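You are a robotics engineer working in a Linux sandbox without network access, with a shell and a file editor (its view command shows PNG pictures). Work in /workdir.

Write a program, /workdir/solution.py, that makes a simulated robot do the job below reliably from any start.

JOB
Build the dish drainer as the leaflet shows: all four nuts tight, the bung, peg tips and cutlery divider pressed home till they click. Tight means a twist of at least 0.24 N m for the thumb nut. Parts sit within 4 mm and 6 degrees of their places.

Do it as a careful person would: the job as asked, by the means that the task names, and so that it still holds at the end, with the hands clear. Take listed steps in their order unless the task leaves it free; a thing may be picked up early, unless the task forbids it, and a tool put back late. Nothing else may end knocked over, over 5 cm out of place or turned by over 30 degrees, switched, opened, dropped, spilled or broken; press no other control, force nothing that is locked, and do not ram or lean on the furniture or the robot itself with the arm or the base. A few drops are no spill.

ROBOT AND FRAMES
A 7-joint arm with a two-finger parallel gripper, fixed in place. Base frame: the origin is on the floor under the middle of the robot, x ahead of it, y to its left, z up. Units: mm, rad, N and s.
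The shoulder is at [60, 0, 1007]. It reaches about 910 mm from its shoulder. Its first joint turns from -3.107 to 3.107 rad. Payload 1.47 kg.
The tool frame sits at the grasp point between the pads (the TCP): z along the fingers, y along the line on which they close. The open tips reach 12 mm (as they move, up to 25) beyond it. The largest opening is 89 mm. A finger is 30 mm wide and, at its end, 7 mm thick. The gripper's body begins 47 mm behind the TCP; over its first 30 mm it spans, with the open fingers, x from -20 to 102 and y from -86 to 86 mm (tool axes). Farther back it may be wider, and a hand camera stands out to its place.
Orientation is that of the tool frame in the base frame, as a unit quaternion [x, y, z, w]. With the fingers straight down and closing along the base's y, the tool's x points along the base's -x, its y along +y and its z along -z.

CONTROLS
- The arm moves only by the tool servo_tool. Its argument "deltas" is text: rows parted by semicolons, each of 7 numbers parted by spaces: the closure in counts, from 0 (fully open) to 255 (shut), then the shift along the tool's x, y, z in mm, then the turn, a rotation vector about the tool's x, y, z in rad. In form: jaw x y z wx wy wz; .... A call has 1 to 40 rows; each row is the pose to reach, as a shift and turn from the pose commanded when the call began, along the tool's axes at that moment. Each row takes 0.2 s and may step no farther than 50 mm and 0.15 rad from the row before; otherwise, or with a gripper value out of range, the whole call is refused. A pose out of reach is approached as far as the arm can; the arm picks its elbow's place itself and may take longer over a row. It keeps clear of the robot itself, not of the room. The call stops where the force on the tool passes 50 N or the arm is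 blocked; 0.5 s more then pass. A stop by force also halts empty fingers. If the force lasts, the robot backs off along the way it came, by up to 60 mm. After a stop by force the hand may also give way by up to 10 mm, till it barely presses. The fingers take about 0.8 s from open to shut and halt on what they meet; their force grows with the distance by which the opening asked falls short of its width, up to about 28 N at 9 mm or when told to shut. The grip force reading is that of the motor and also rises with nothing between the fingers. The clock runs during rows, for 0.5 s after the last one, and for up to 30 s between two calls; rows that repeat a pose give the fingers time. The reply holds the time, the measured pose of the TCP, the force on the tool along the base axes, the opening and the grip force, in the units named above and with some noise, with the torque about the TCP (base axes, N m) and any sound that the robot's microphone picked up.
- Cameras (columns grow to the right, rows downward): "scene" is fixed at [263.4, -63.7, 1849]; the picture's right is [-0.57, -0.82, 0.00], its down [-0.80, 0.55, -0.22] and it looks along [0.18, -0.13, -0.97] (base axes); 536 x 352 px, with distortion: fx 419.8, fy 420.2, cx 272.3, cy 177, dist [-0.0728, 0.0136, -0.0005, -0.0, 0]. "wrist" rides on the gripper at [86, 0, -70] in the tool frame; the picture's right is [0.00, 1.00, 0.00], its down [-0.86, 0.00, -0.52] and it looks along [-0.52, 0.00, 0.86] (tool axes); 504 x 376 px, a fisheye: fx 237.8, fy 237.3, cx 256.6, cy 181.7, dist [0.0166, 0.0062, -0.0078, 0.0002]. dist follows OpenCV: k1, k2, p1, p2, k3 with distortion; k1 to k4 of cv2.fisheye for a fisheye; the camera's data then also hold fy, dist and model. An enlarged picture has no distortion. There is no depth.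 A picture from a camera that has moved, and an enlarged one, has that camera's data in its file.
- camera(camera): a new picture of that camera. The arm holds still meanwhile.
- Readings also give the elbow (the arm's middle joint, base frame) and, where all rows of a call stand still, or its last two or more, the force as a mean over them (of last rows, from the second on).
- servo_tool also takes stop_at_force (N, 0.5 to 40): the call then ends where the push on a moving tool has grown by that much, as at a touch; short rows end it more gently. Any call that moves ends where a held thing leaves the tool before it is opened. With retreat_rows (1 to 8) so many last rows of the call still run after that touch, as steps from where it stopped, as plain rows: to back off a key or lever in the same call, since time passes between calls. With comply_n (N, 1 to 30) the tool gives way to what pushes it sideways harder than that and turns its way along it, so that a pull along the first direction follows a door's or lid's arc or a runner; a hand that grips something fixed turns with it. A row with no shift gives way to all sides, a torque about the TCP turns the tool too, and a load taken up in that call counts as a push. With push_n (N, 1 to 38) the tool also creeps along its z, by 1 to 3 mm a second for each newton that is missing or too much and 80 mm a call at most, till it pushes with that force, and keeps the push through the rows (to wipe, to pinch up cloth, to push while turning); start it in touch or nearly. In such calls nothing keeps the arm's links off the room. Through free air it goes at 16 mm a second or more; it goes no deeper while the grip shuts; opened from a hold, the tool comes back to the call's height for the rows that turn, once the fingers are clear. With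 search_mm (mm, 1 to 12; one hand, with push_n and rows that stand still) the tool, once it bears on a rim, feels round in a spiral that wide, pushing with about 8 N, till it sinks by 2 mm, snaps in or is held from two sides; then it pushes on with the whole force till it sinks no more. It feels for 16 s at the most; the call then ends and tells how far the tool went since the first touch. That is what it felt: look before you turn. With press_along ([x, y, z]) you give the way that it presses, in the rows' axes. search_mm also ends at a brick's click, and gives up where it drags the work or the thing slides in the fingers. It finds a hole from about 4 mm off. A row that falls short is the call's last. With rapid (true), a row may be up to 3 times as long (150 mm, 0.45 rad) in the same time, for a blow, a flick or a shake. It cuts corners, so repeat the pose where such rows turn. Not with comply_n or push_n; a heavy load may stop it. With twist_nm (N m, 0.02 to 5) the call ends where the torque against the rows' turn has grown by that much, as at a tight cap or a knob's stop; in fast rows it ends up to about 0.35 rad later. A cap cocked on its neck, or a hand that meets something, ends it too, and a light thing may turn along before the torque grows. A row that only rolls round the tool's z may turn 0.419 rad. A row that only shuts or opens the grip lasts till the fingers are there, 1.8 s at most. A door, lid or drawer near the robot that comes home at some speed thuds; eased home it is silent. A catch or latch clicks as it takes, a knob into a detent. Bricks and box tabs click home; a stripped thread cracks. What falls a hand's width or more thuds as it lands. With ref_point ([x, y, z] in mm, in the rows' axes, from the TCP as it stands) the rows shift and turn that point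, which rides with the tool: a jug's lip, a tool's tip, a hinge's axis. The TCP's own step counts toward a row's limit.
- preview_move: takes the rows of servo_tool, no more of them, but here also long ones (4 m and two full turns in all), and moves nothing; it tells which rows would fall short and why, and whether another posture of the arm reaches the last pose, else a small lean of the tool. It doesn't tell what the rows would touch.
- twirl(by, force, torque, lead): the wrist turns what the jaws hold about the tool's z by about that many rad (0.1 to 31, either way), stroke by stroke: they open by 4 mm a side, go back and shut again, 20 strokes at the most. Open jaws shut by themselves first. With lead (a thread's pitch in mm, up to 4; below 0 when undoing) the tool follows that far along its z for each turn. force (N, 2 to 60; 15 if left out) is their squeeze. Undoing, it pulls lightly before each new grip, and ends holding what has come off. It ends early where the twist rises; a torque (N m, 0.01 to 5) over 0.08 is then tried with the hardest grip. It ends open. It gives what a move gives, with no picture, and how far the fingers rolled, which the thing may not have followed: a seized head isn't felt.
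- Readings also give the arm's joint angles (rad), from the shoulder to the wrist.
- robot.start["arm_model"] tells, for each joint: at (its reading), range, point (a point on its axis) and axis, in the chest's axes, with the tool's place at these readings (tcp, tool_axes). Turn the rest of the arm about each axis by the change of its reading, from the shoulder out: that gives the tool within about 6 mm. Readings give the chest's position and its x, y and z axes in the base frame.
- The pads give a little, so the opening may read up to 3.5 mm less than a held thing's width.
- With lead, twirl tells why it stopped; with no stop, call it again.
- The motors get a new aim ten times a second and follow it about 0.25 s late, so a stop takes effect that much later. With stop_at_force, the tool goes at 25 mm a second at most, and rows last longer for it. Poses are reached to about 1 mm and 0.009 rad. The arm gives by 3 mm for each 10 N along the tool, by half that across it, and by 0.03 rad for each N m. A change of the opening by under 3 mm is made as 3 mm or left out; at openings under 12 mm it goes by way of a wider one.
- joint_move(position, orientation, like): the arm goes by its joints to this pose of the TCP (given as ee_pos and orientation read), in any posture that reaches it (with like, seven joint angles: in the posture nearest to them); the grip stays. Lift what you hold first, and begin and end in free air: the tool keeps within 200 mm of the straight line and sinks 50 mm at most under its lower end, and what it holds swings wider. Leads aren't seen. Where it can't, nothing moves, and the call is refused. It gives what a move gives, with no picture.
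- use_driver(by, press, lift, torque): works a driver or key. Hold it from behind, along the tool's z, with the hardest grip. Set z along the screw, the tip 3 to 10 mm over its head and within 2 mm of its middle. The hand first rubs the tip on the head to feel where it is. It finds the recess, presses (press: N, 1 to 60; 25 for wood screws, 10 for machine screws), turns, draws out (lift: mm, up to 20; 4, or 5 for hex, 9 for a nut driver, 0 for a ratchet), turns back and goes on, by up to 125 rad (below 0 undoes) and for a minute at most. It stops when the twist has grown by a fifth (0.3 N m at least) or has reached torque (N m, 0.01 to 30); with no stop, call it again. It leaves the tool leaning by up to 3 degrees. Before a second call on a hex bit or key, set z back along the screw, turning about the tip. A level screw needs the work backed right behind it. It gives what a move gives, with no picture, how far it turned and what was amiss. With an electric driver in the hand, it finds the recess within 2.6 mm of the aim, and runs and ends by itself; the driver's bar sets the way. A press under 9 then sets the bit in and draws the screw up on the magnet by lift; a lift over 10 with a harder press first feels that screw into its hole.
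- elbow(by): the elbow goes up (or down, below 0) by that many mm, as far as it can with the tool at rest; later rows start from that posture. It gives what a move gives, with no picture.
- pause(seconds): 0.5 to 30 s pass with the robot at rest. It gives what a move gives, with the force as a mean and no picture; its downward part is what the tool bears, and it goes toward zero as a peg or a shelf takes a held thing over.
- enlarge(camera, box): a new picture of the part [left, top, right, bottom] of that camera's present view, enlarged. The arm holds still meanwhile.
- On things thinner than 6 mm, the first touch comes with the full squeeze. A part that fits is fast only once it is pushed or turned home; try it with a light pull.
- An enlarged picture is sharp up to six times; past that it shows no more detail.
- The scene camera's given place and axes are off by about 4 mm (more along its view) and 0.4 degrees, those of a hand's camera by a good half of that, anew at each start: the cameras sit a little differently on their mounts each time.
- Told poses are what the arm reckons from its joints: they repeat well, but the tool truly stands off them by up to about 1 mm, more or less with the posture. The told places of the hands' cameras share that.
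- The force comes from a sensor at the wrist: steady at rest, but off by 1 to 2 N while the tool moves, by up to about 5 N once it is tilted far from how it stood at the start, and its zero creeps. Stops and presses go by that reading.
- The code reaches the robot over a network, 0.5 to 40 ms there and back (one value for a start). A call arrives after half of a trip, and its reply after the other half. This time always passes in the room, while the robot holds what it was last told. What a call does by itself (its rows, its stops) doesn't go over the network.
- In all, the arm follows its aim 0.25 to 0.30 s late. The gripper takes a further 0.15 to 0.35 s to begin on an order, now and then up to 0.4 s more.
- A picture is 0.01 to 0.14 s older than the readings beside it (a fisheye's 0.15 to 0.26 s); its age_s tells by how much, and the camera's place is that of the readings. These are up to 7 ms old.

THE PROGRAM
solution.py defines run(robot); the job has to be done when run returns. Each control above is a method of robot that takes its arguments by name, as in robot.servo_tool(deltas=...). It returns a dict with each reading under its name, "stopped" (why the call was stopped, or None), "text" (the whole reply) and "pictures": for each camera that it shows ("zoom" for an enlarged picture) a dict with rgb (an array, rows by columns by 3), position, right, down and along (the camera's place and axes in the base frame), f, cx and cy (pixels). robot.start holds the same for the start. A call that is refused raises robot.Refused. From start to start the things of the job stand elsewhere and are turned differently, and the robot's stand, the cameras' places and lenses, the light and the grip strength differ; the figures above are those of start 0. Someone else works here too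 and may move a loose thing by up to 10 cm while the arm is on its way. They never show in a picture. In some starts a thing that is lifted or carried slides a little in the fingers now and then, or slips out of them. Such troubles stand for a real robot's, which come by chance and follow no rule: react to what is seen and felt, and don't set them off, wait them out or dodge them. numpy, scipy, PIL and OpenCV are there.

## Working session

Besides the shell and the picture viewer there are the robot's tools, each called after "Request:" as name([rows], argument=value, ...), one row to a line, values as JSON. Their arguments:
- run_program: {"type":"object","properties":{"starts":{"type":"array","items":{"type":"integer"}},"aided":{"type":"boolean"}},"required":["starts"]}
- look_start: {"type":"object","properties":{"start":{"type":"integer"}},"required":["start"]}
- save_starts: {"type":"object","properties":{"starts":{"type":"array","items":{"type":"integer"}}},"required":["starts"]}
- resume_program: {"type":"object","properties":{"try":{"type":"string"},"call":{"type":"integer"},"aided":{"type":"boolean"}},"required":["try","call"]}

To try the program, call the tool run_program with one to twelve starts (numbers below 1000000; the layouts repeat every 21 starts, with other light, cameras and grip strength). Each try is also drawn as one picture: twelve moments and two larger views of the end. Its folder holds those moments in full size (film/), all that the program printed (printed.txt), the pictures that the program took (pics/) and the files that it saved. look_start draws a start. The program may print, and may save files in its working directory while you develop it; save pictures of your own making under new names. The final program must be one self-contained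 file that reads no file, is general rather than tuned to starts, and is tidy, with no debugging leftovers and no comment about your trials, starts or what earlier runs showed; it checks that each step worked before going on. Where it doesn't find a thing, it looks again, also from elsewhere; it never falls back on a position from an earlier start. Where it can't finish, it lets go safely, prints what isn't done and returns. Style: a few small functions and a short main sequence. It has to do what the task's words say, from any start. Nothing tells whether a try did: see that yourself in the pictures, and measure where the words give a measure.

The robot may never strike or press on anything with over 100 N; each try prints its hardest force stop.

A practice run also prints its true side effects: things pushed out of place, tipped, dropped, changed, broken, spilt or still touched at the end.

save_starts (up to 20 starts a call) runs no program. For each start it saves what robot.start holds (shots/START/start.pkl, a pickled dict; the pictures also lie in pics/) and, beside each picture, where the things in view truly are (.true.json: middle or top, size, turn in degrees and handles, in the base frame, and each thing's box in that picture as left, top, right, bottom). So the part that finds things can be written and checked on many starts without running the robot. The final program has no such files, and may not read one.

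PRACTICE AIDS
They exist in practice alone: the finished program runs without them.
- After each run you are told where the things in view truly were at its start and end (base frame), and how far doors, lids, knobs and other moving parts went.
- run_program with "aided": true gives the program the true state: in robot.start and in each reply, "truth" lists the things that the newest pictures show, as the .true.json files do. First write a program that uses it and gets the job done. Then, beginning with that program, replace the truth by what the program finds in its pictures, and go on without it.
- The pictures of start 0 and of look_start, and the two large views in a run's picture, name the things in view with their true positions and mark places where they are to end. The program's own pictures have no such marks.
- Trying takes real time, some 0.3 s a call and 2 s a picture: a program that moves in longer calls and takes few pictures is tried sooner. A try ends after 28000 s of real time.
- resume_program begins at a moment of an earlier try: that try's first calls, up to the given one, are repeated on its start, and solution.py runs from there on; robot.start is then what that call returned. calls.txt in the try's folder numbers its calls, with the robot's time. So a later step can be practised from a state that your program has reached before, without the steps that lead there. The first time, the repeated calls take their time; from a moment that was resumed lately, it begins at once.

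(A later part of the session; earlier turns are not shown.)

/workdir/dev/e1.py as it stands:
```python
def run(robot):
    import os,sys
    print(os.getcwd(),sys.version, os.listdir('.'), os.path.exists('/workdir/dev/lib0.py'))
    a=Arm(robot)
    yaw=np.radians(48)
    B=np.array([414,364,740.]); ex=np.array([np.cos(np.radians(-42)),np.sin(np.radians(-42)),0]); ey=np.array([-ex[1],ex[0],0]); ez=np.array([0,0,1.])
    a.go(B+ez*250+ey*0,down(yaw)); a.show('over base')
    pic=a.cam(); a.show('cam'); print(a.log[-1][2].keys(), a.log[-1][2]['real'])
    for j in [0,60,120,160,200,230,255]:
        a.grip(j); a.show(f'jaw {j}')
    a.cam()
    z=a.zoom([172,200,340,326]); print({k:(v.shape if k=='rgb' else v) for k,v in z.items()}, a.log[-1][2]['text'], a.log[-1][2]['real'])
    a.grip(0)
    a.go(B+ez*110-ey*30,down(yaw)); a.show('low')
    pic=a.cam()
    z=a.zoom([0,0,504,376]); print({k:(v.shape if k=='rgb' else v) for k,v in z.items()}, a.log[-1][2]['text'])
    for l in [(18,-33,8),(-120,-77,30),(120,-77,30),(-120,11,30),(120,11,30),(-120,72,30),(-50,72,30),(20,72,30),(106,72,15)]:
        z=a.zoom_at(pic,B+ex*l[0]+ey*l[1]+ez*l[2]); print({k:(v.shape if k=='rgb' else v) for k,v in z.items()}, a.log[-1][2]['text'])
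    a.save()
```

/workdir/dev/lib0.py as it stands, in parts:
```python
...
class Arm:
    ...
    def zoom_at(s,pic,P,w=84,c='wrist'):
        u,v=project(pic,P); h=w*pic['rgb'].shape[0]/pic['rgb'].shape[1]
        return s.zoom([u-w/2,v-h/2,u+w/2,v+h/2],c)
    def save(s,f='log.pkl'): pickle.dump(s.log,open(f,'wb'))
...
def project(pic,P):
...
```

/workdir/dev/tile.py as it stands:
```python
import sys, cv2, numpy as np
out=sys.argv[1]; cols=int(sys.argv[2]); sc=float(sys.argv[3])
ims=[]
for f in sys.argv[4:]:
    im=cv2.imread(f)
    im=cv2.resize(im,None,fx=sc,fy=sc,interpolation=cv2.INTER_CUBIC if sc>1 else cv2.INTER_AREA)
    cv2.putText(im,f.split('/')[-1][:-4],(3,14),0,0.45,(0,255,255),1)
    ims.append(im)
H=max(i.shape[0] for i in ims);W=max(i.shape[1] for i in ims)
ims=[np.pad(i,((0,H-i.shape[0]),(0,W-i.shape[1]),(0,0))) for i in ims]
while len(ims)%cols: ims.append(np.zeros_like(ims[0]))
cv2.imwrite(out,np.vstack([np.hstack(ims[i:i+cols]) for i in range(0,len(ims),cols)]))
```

```bash
cd /workdir; d=$(ls -d runs/* | tail -1); echo $d; grep -v '^$' $d/printed.txt | cut -c1-330 | sed 's/| force.*joint angles/ ja/'; python3 - <<E
import pickle
L=pickle.load(open('$d/log.pkl','rb'))
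print([(i+1,r.get('tag')) for i,(n,k,r) in enumerate(L) if 'tag' in r])
E
```

```text
runs/006_start11
jm | t: 2.7 | ee_pos: [498.2, -118.2, 999.8] | orientation: [0.707, -0.707, 0.001, 0.0]  ja: [-0.272, -0.073, 0.009, 2.028, 0.0, 1.185, 1.307] | elbow: [89.9, -8.0, 1302.9] | chest position: [0.1, -0.1, 1007.1] | chest axes: [[
base | t: 4.3 | ee_pos: [499.6, -95.9, 970.2] | orientation: [-0.707, 0.707, 0.001, 0.0]  ja: [-0.248, -0.063, 0.033, 2.101, 0.003, 1.105, 1.353] | elbow: [93.1, -7.0, 1302.8] | joints allow a turn about the tool's z of: [1.5
Traceback (most recent call last):
  File "solution.py", line 87, in run
    snap('base',[B+ez*10+d for d in ([70,70,0],[-70,70,0],[70,-70,0],[-70,-70,0])],150)
    ~~~~^^^^^^^^^^^^^^^^^^^^^^^^^^^^^^^^^^^^^^^^^^^^^^^^^^^^^^^^^^^^^^^^^^^^^^^^^^^^^^^
  File "solution.py", line 82, in snap
    a.zoom_at(pic,Pi,w); a.log[-1][2]['tag']=tag
    ~~~~~~~~~^^^^^^^^^^
  File "solution.py", line 40, in zoom_at
    return s.zoom([u-w/2,v-h/2,u+w/2,v+h/2],c)
           ~~~~~~^^^^^^^^^^^^^^^^^^^^^^^^^^^^^
  File "solution.py", line 37, in zoom
    def zoom(s,box,c='wrist'): return s.call('enlarge',camera=c,box=[int(round(b)) for b in box])['pictures']['zoom']
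                                      ~~~~~~^^^^^^^^^^^^^^^^^^^^^^^^^^^^^^^^^^^^^^^^^^^^^^^^^^^^^
  File "solution.py", line 17, in call
    r=getattr(s.r,name)(**k)
Refused: -7 is not a number from 0 to 376Traceback (most recent call last):
  File "<stdin>", line 2, in <module>
FileNotFoundError: [Errno 2] No such file or directory: 'runs/006_start11/log.pkl'
```

```bash
cd /workdir; python3 - <<'E'
s=open('dev/lib0.py').read()
s=s.replace("""        u,v=project(pic,P); h=w*pic['rgb'].shape[0]/pic['rgb'].shape[1]
""","""        u,v=project(pic,P); H,W=pic['rgb'].shape[:2]; h=w*(1 if c=='wrist' else H/W)
        u=np.clip(u,w/2,W-w/2); v=np.clip(v,h/2,H-h/2)
""")
open('dev/lib0.py','w').write(s)
E
cat dev/lib0.py dev/e2.py > solution.py
```

```text
(no output)
```

Request:
run_program(starts=[11], aided=true)

```text
start 11: the program ran to its end; ended at 116 s after 164 calls; force stops 0; side effects: none; picture: runs/007_start11/film.png
truly, at the start (base frame, mm): dish drainer base middle [499.0, -117.0, 761.0], turned -90.0 degrees; bamboo rail middle [544.0, 107.0, 749.0], turned -178.0 degrees; bamboo rail middle [311.0, 274.0, 749.0], turned 92.0 degrees; plate hoop middle [451.0, -423.0, 795.0], turned -96.0 degrees; plate hoop middle [447.0, -459.0, 795.0], turned -96.0 degrees; plate hoop middle [444.0, -495.0, 795.0], turned -96.0 degrees; plate hoop middle [441.0, -526.0, 795.0], turned -96.0 degrees; plate hoop middle [437.0, -567.0, 795.0], turned -96.0 degrees; glass peg middle [549.0, -443.0, 801.0], turned -96.0 degrees; glass peg middle [544.0, -502.0, 801.0], turned -96.0 degrees; glass peg middle [538.0, -562.0, 801.0], turned -96.0 degrees; cutlery cup middle [416.0, 211.0, 790.0], turned -5.0 degrees; drain bung middle [329.0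, -185.0, 753.0], turned 169.0 degrees; thumb nut middle [303.0, -45.0, 748.0], turned 43.0 degrees; thumb nut middle [314.0, -367.0, 748.0], turned 133.0 degrees; thumb nut middle [414.0, -313.0, 748.0], turned -122.0 degrees
truly, at the end (base frame, mm): dish drainer base middle [499.0, -117.0, 761.0], turned -90.0 degrees; bamboo rail middle [544.0, 107.0, 749.0], turned -178.0 degrees; bamboo rail middle [311.0, 274.0, 749.0], turned 92.0 degrees; plate hoop middle [451.0, -423.0, 795.0], turned -96.0 degrees; plate hoop middle [447.0, -459.0, 795.0], turned -96.0 degrees; plate hoop middle [444.0, -495.0, 795.0], turned -96.0 degrees; plate hoop middle [441.0, -526.0, 795.0], turned -96.0 degrees; plate hoop middle [437.0, -567.0, 795.0], turned -96.0 degrees; glass peg middle [549.0, -443.0, 801.0], turned -96.0 degrees; glass peg middle [544.0, -502.0, 801.0], turned -96.0 degrees; glass peg middle [538.0, -562.0, 801.0], turned -96.0 degrees; cutlery cup middle [416.0, 211.0, 790.0], turned -5.0 degrees; drain bung middle [329.0, -185.0, 753.0], turned 169.0 degrees; thumb nut middle [303.0, -45.0, 748.0], turned 43.0 degrees; thumb nut middle [314.0, -367.0, 748.0], turned 133.0 degrees; thumb nut middle [414.0, -313.0, 748.0], turned -122.0 degrees
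0.0], [0.0, 1.0, 0.0], [0.0, 0.0, 1.0]] | real 1.30 []
holder | t: 112.8 | ee_pos: [445.4, -495.0, 929.8] | orientation: [1.0, -0.002, -0.001, 0.0] | force: [-0.1, 0.1, 0.3] | torque: [-0.02, -0.01, 0.0] | grip_width: 88.8 | grasp_force: 0.1 | joint angles: [1.791, -0.667, -2.494, 1.339, -0.403, 1.267, -0.684] | elbow: [138.0, -202.1, 1211.1] | joints allow a turn about the tool's z of: [3.84, -2.618] | chest position: [0.1, -0.1, 1007.1] | chest axes: [[1.0, 0.0, 0.0], [0.0, 1.0, 0.0], [0.0, 0.0, 1.0]] | real 1.56 []
holder | t: 115.0 | ee_pos: [384.2, -494.9, 930.3] | orientation: [1.0, 0.0, 0.003, -0.001] | force: [-0.1, -0.4, 0.1] | torque: [0.06, -0.01, 0.0] | grip_width: 88.8 | grasp_force: 0.0 | joint angles: [1.599, -0.538, -2.435, 1.555, -0.361, 1.182, -0.77] | elbow: [98.8, -182.9, 1238.0] | joints allow a turn about the tool's z of: [4.014, -2.618] | chest position: [-0.0, -0.1, 1007.1] | chest axes: [[1.0, -0.0001, 0.0], [0.0001, 1.0, 0.0], [0.0, 0.0, 1.0]] | real 1.23 []
```

```bash
cd /workdir; d=$(ls -d runs/* | tail -1); echo $d; grep -v '^$' $d/printed.txt | sed 's/| force.*joint angles/ ja/; s/| chest pos.*real/ real/' | cut -c1-250; python3 - <<E
import pickle
L=pickle.load(open('$d/log.pkl','rb'))
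print([(i+1,r.get('tag')) for i,(n,k,r) in enumerate(L) if 'tag' in r and n=='camera'])
E
```

```text
runs/007_start11
jm | t: 2.8 | ee_pos: [498.4, -117.9, 999.5] | orientation: [0.708, -0.706, -0.002, -0.001]  ja: [-0.295, -0.07, 0.03, 2.025, 0.007, 1.189, 1.302] | elbow: [90.9, -8.0, 1302.9]  real 3.52 []
base | t: 4.3 | ee_pos: [499.6, -96.2, 970.5] | orientation: [0.708, -0.707, 0.002, 0.002]  ja: [-0.271, -0.066, 0.056, 2.105, 0.0, 1.101, 1.354] | elbow: [93.1, -6.0, 1302.8] | joints allow a turn about the tool's z of: [1.571, -4.363]  real 1.61 []
base | t: 7.3 | ee_pos: [485.2, -103.0, 969.9] | orientation: [0.923, -0.385, 0.0, -0.003]  ja: [-0.248, -0.108, 0.007, 2.152, 0.007, 1.096, 0.546] | elbow: [80.1, -5.0, 1304.2] | joints allow a turn about the tool's z of: [2.443, -3.665]  real 1.98 
base | t: 10.2 | ee_pos: [478.8, -116.2, 969.8] | orientation: [1.0, 0.003, 0.001, 0.001]  ja: [-0.22, -0.117, -0.049, 2.162, -0.007, 1.094, -0.271] | elbow: [77.0, -6.0, 1304.0] | joints allow a turn about the tool's z of: [3.316, -2.793]  real 1.28
base | t: 13.2 | ee_pos: [485.0, -130.9, 971.1] | orientation: [0.924, 0.382, -0.003, 0.0]  ja: [-0.194, -0.08, -0.101, 2.117, -0.014, 1.108, -1.072] | elbow: [87.1, -10.9, 1302.8] | joints allow a turn about the tool's z of: [4.014, -1.92]  real 1.3
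base | t: 16.2 | ee_pos: [499.0, -137.6, 969.8] | orientation: [0.706, 0.708, 0.001, 0.002]  ja: [-0.173, -0.035, -0.127, 2.073, -0.005, 1.098, -1.874] | elbow: [99.9, -14.1, 1302.0] | joints allow a turn about the tool's z of: [4.887, -1.047]  real 
{'dish drainer base0': array([ 499., -117.,  761.]), 'bamboo rail1': array([544., 107., 749.]), 'bamboo rail2': array([311., 274., 749.]), 'plate hoop3': array([ 451., -423.,  795.]), 'plate hoop4': array([ 447., -459.,  795.]), 'plate hoop5': array(
bung | t: 31.1 | ee_pos: [328.2, -164.1, 784.5] | orientation: [0.687, 0.684, -0.174, 0.174]  ja: [-0.223, -0.127, -0.175, 2.843, -1.176, 0.522, -0.892] | elbow: [71.9, -11.9, 1303.9] | joints allow a turn about the tool's z of: [3.84, -2.094]  real 
nut | t: 43.1 | ee_pos: [303.3, -24.0, 784.8] | orientation: [0.687, 0.684, -0.174, 0.173]  ja: [-0.052, -0.257, 0.286, 2.943, -0.684, 0.684, -0.757] | elbow: [35.0, 15.9, 1302.8] | joints allow a turn about the tool's z of: [3.84, -2.269]  real 0.95
tip | t: 56.4 | ee_pos: [279.4, -304.1, 784.7] | orientation: [0.685, 0.685, -0.177, 0.175]  ja: [0.134, 0.023, -1.091, 2.705, -1.538, 0.265, -1.045] | elbow: [96.9, -42.0, 1299.0] | joints allow a turn about the tool's z of: [4.014, -1.92]  real 0.9
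divider | t: 71.3 | ee_pos: [595.8, 284.9, 791.1] | orientation: [0.686, 0.685, -0.175, 0.173]  ja: [0.862, 0.955, -0.372, 1.196, -0.106, 1.319, -0.934] | elbow: [249.1, 191.1, 1136.1] | joints allow a turn about the tool's z of: [4.363, -2.269]  rea
cup | t: 83.7 | ee_pos: [416.0, 291.4, 830.1] | orientation: [0.686, 0.685, -0.175, 0.175]  ja: [0.958, 0.429, -0.133, 1.89, -0.293, 1.22, -0.586] | elbow: [163.0, 134.0, 1251.9] | joints allow a turn about the tool's z of: [4.538, -2.618]  real 1.35
rail | t: 95.3 | ee_pos: [311.2, 433.8, 785.0] | orientation: [0.684, 0.687, -0.175, 0.174]  ja: [1.164, 0.693, -0.033, 1.583, -0.188, 1.328, -0.353] | elbow: [151.7, 207.9, 1199.1] | joints allow a turn about the tool's z of: [4.189, -2.967]  real 0
holder | t: 104.1 | ee_pos: [442.1, -365.3, 929.7] | orientation: [0.709, 0.705, 0.002, 0.001]  ja: [1.412, -0.445, -2.028, 1.852, -0.44, 1.121, -2.023] | elbow: [83.0, -153.0, 1260.9] | joints allow a turn about the tool's z of: [5.236, -1.396]  rea
holder | t: 106.9 | ee_pos: [444.8, -495.0, 931.0] | orientation: [0.705, 0.709, -0.001, -0.002]  ja: [1.644, -0.766, -2.231, 1.319, -0.599, 1.339, -2.166] | elbow: [117.9, -223.1, 1196.0] | joints allow a turn about the tool's z of: [5.411, -1.047] 
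holder | t: 109.8 | ee_pos: [445.0, -494.9, 930.1] | orientation: [0.924, 0.383, -0.002, 0.001]  ja: [1.707, -0.712, -2.354, 1.337, -0.506, 1.295, -1.421] | elbow: [126.9, -211.9, 1204.9] | joints allow a turn about the tool's z of: [4.712, -1.745]  
holder | t: 112.8 | ee_pos: [445.4, -495.0, 929.8] | orientation: [1.0, -0.002, -0.001, 0.0]  ja: [1.791, -0.667, -2.494, 1.339, -0.403, 1.267, -0.684] | elbow: [138.0, -202.1, 1211.1] | joints allow a turn about the tool's z of: [3.84, -2.618]  real
holder | t: 115.0 | ee_pos: [384.2, -494.9, 930.3] | orientation: [1.0, 0.0, 0.003, -0.001]  ja: [1.599, -0.538, -2.435, 1.555, -0.361, 1.182, -0.77] | elbow: [98.8, -182.9, 1238.0] | joints allow a turn about the tool's z of: [4.014, -2.618]  real 1
[(4, 'base'), (11, 'base'), (18, 'base'), (25, 'base'), (32, 'base'), (42, 'bung_top'), (46, 'bung_obl'), (51, 'bung_side'), (58, 'nut_top'), (62, 'nut_obl'), (67, 'nut_side'), (74, 'tip_top'), (78, 'tip_obl'), (83, 'tip_side'), (90, 'divider_top'), (94, 'divider_obl'), (99, 'divider_side'), (106, 'cup_top'), (110, 'cup_obl'), (115, 'cup_side'), (122, 'rail_top'), (126, 'rail_obl'), (131, 'rail_side'), (137, 'holder'), (143, 'holder'), (149, 'holder'), (155, 'holder'), (161, 'holder')]
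```

```bash
cd /workdir; d=runs/007_start11/pics; python3 dev/tile.py dev/t.png 3 1 $d/{043,047,052,059,063,068,075,079,084}_zoom.png;  python3 dev/tile.py dev/t2.png 3 1 $d/{091,095,100,107,111,116,123,127,132}_zoom.png; python3 dev/tile.py dev/t3.png 3 1 $d/{138,139,140,150,151,152,162,163,164}_zoom.png
```

```text
[ WARN:0@0.009] global loadsave.cpp:275 findDecoder imread_('runs/007_start11/pics/043_zoom.png'): can't open/read file: check file path/integrity
Traceback (most recent call last):
  File "/workdir/dev/tile.py", line 6, in <module>
    im=cv2.resize(im,None,fx=sc,fy=sc,interpolation=cv2.INTER_CUBIC if sc>1 else cv2.INTER_AREA)
cv2.error: OpenCV(4.12.0) /io/opencv/modules/imgproc/src/resize.cpp:4208: error: (-215:Assertion failed) !ssize.empty() in function 'resize'

[ WARN:0@0.009] global loadsave.cpp:275 findDecoder imread_('runs/007_start11/pics/091_zoom.png'): can't open/read file: check file path/integrity
Traceback (most recent call last):
  File "/workdir/dev/tile.py", line 6, in <module>
    im=cv2.resize(im,None,fx=sc,fy=sc,interpolation=cv2.INTER_CUBIC if sc>1 else cv2.INTER_AREA)
cv2.error: OpenCV(4.12.0) /io/opencv/modules/imgproc/src/resize.cpp:4208: error: (-215:Assertion failed) !ssize.empty() in function 'resize'

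[ WARN:0@0.008] global loadsave.cpp:275 findDecoder imread_('runs/007_start11/pics/138_zoom.png'): can't open/read file: check file path/integrity
Traceback (most recent call last):
  File "/workdir/dev/tile.py", line 6, in <module>
    im=cv2.resize(im,None,fx=sc,fy=sc,interpolation=cv2.INTER_CUBIC if sc>1 else cv2.INTER_AREA)
cv2.error: OpenCV(4.12.0) /io/opencv/modules/imgproc/src/resize.cpp:4208: error: (-215:Assertion failed) !ssize.empty() in function 'resize'
```

View /workdir/dev/t.png

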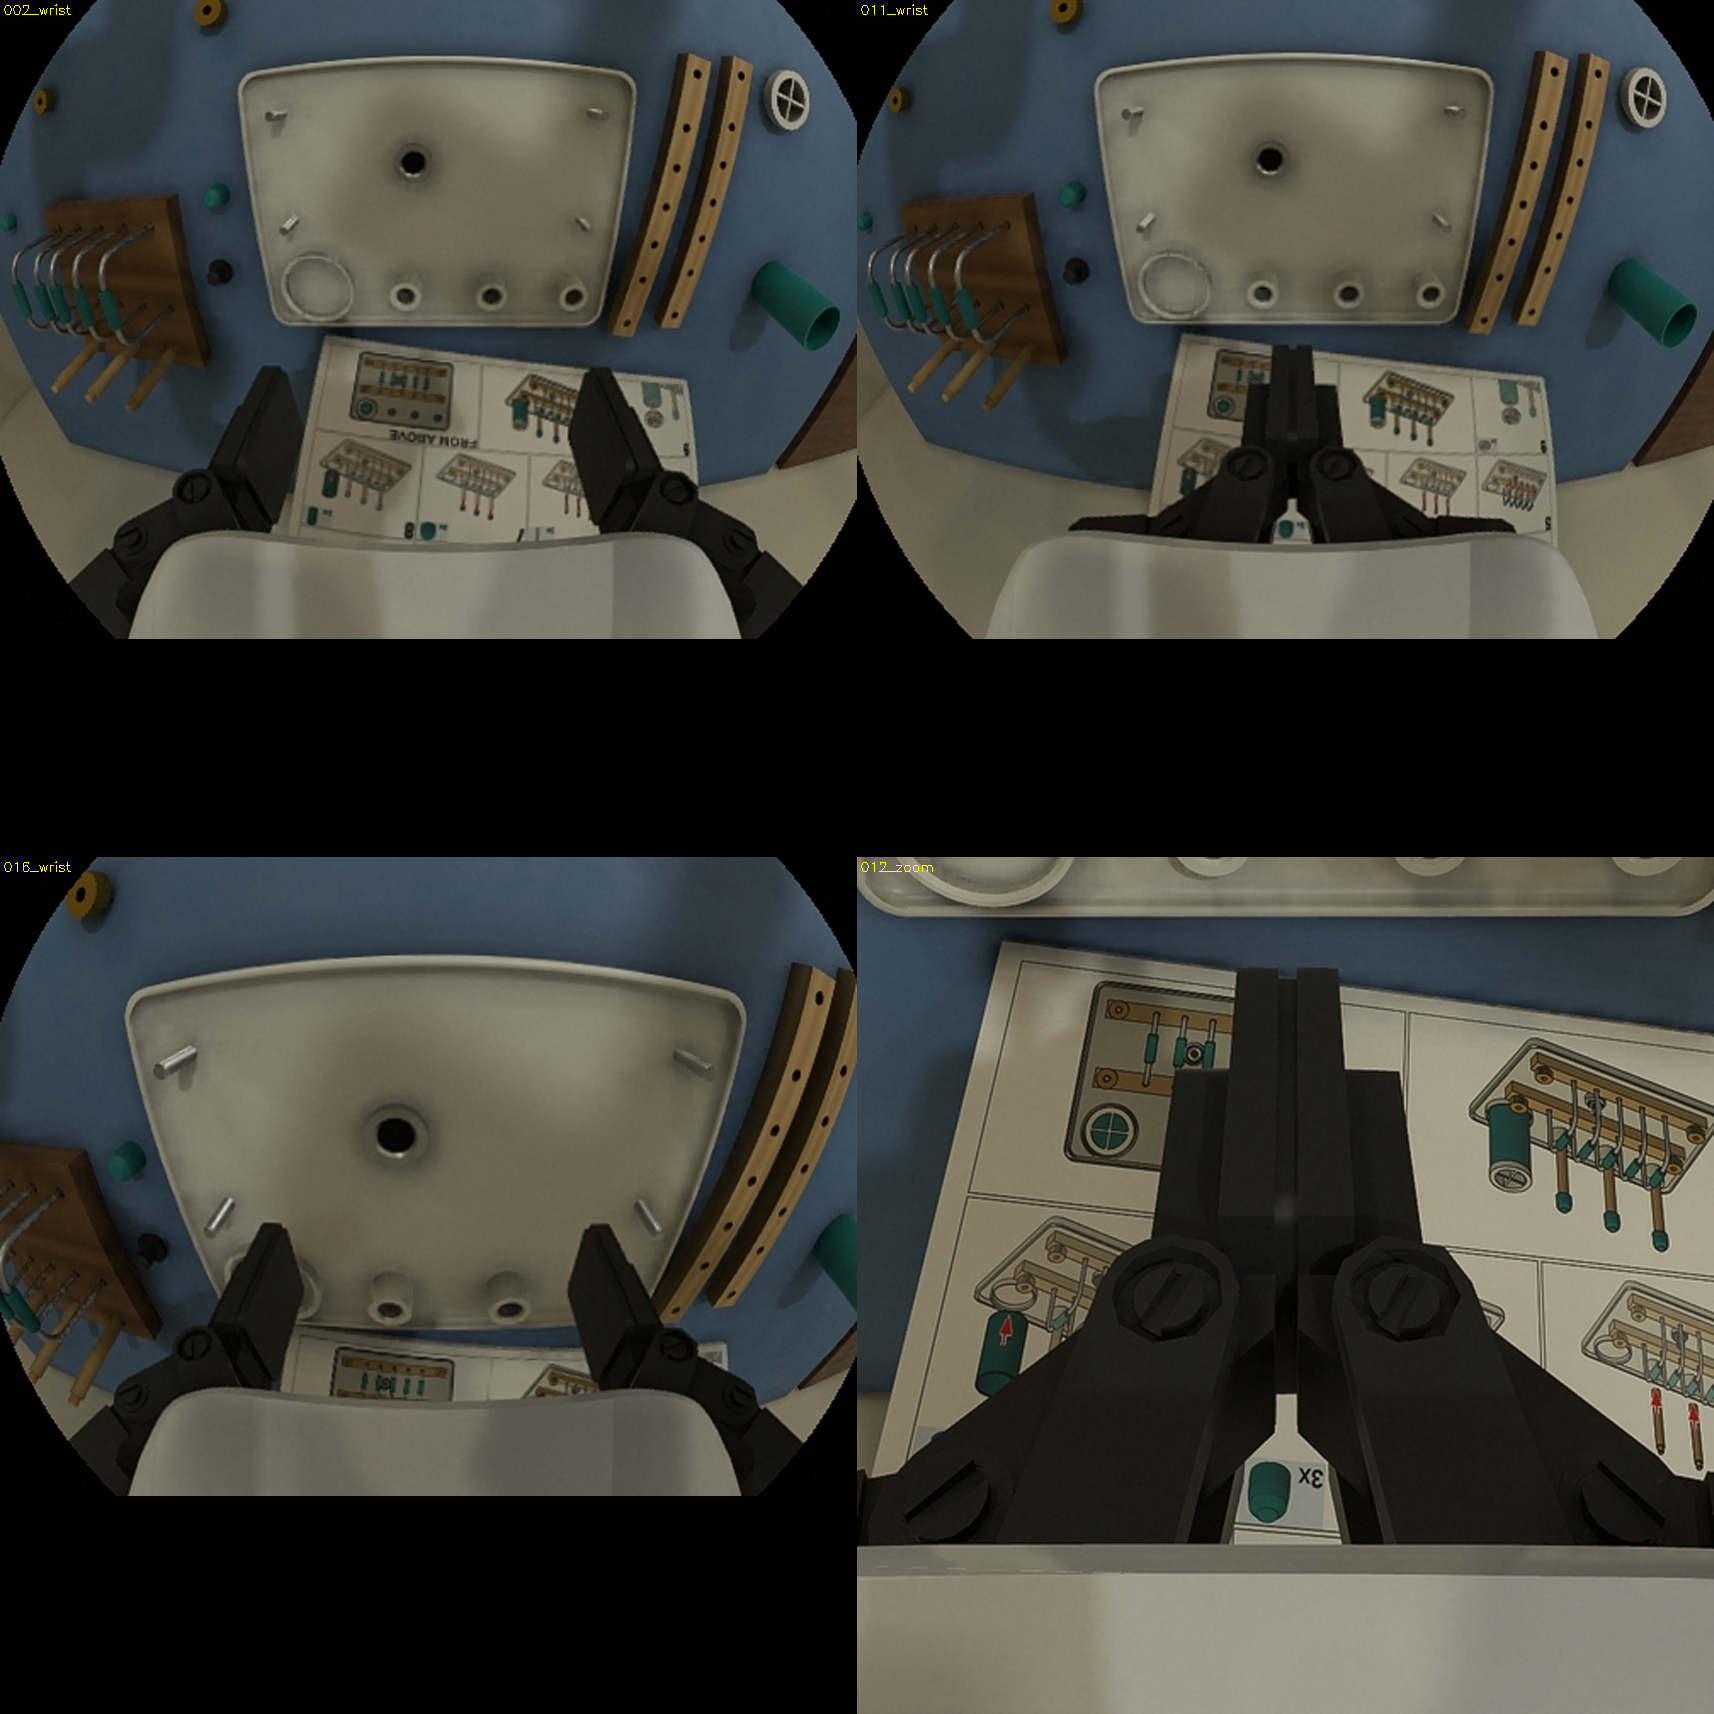

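View /workdir/dev/t2.png

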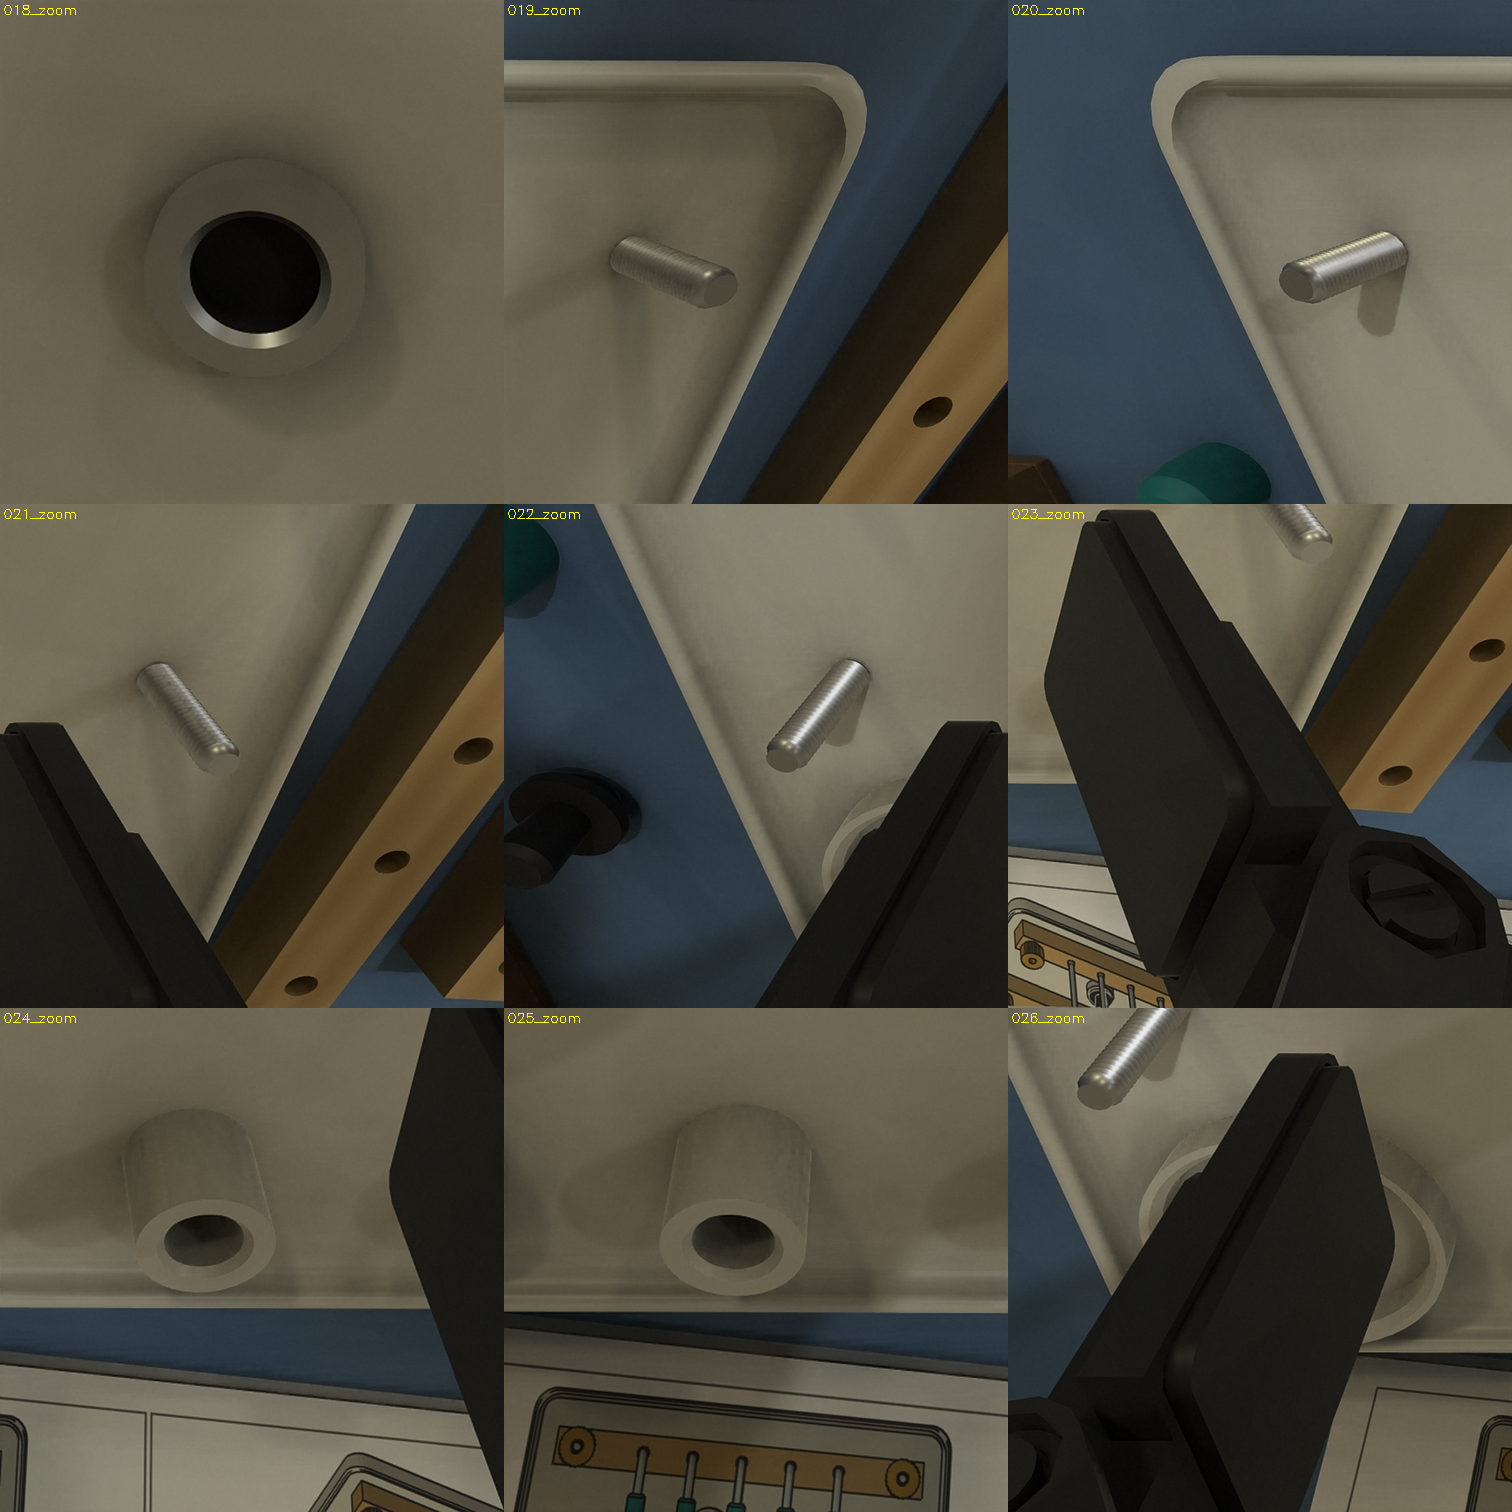

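View /workdir/dev/t3.png

```text
The path /workdir/dev/t3.png does not exist. Please provide a valid path.
```

```bash
cd /workdir; ls runs/007_start11/pics | grep png | tr '\n' ' '; df -h /workdir | tail -1; cat > dev/ltile.py <<'E'
import sys, cv2, numpy as np, pickle
def tile(ims,cols,out):
    H=max(i.shape[0] for i in ims);W=max(i.shape[1] for i in ims)
    ims=[np.pad(i,((0,H-i.shape[0]),(0,W-i.shape[1]),(0,0))) for i in ims]
    while len(ims)%cols: ims.append(np.zeros_like(ims[0]))
    cv2.imwrite(out,np.vstack([np.hstack(ims[i:i+cols]) for i in range(0,len(ims),cols)]))
def getpic(L,i): return list(L[i-1][2]['pictures'].values())[0]
if __name__=='__main__':
    L=pickle.load(open(sys.argv[1]+'/log.pkl','rb')); out=sys.argv[2]; cols=int(sys.argv[3]); sc=float(sys.argv[4]); ims=[]
    for i in sys.argv[5:]:
        im=getpic(L,int(i))['rgb'][:,:,::-1].copy()
        im=(255*(im/255.)**0.7).astype(np.uint8)
        im=cv2.resize(im,None,fx=sc,fy=sc,interpolation=cv2.INTER_CUBIC if sc>1 else cv2.INTER_AREA)
        cv2.putText(im,i,(3,14),0,0.45,(0,255,255),1); ims.append(im)
    tile(ims,cols,out)
E
rm dev/t*.png; d=runs/007_start11; python3 dev/ltile.py $d dev/t.png 3 1 43 47 52 59 63 68 75 79 84;  python3 dev/ltile.py $d dev/t2.png 3 1 91 95 100 107 111 116 123 127 132; python3 dev/ltile.py $d dev/t3.png 3 1 138 139 140 150 151 152 162 163 164
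```

```text
000_scene.png 000_wrist.png 005_wrist.png 006_zoom.png 007_zoom.png 008_zoom.png 009_zoom.png 012_wrist.png 013_zoom.png 014_zoom.png 015_zoom.png 016_zoom.png 020_wrist.png 021_zoom.png 022_zoom.png 023_zoom.png 024_zoom.png 027_wrist.png 028_zoom.png 029_zoom.png 030_zoom.png 031_zoom.png 035_wrist.png 036_zoom.png 037_zoom.png 038_zoom.png 039_zoom.png 046_wrist.png 047_zoom.png 050_wrist.png 051_zoom.png 056_wrist.png 057_zoom.png 064_wrist.png 065_zoom.png 068_wrist.png 069_zoom.png 074_wrist.png 075_zoom.png 082_wrist.png 083_zoom.png 086_wrist.png 087_zoom.png 092_wrist.png 093_zoom.png 100_wrist.png 101_zoom.png 104_wrist.png 105_zoom.png 110_wrist.png 111_zoom.png 118_wrist.png 119_zoom.png 122_wrist.png 123_zoom.png 128_wrist.png 129_zoom.png 136_wrist.png 137_zoom.png 140_wrist.png 141_zoom.png 146_wrist.png 147_zoom.png 153_wrist.png 154_zoom.png 155_zoom.png 156_zoom.png 159_wrist.png 160_zoom.png 161_zoom.png 162_zoom.png 166_wrist.png 167_zoom.png 168_zoom.png 169_zoom.png 172_wrist.png 173_zoom.png 174_zoom.png 175_zoom.png 179_wrist.png 180_zoom.png 181_zoom.png 182_zoom.png /dev/vda        252G  1.5G   80G   2% /
```

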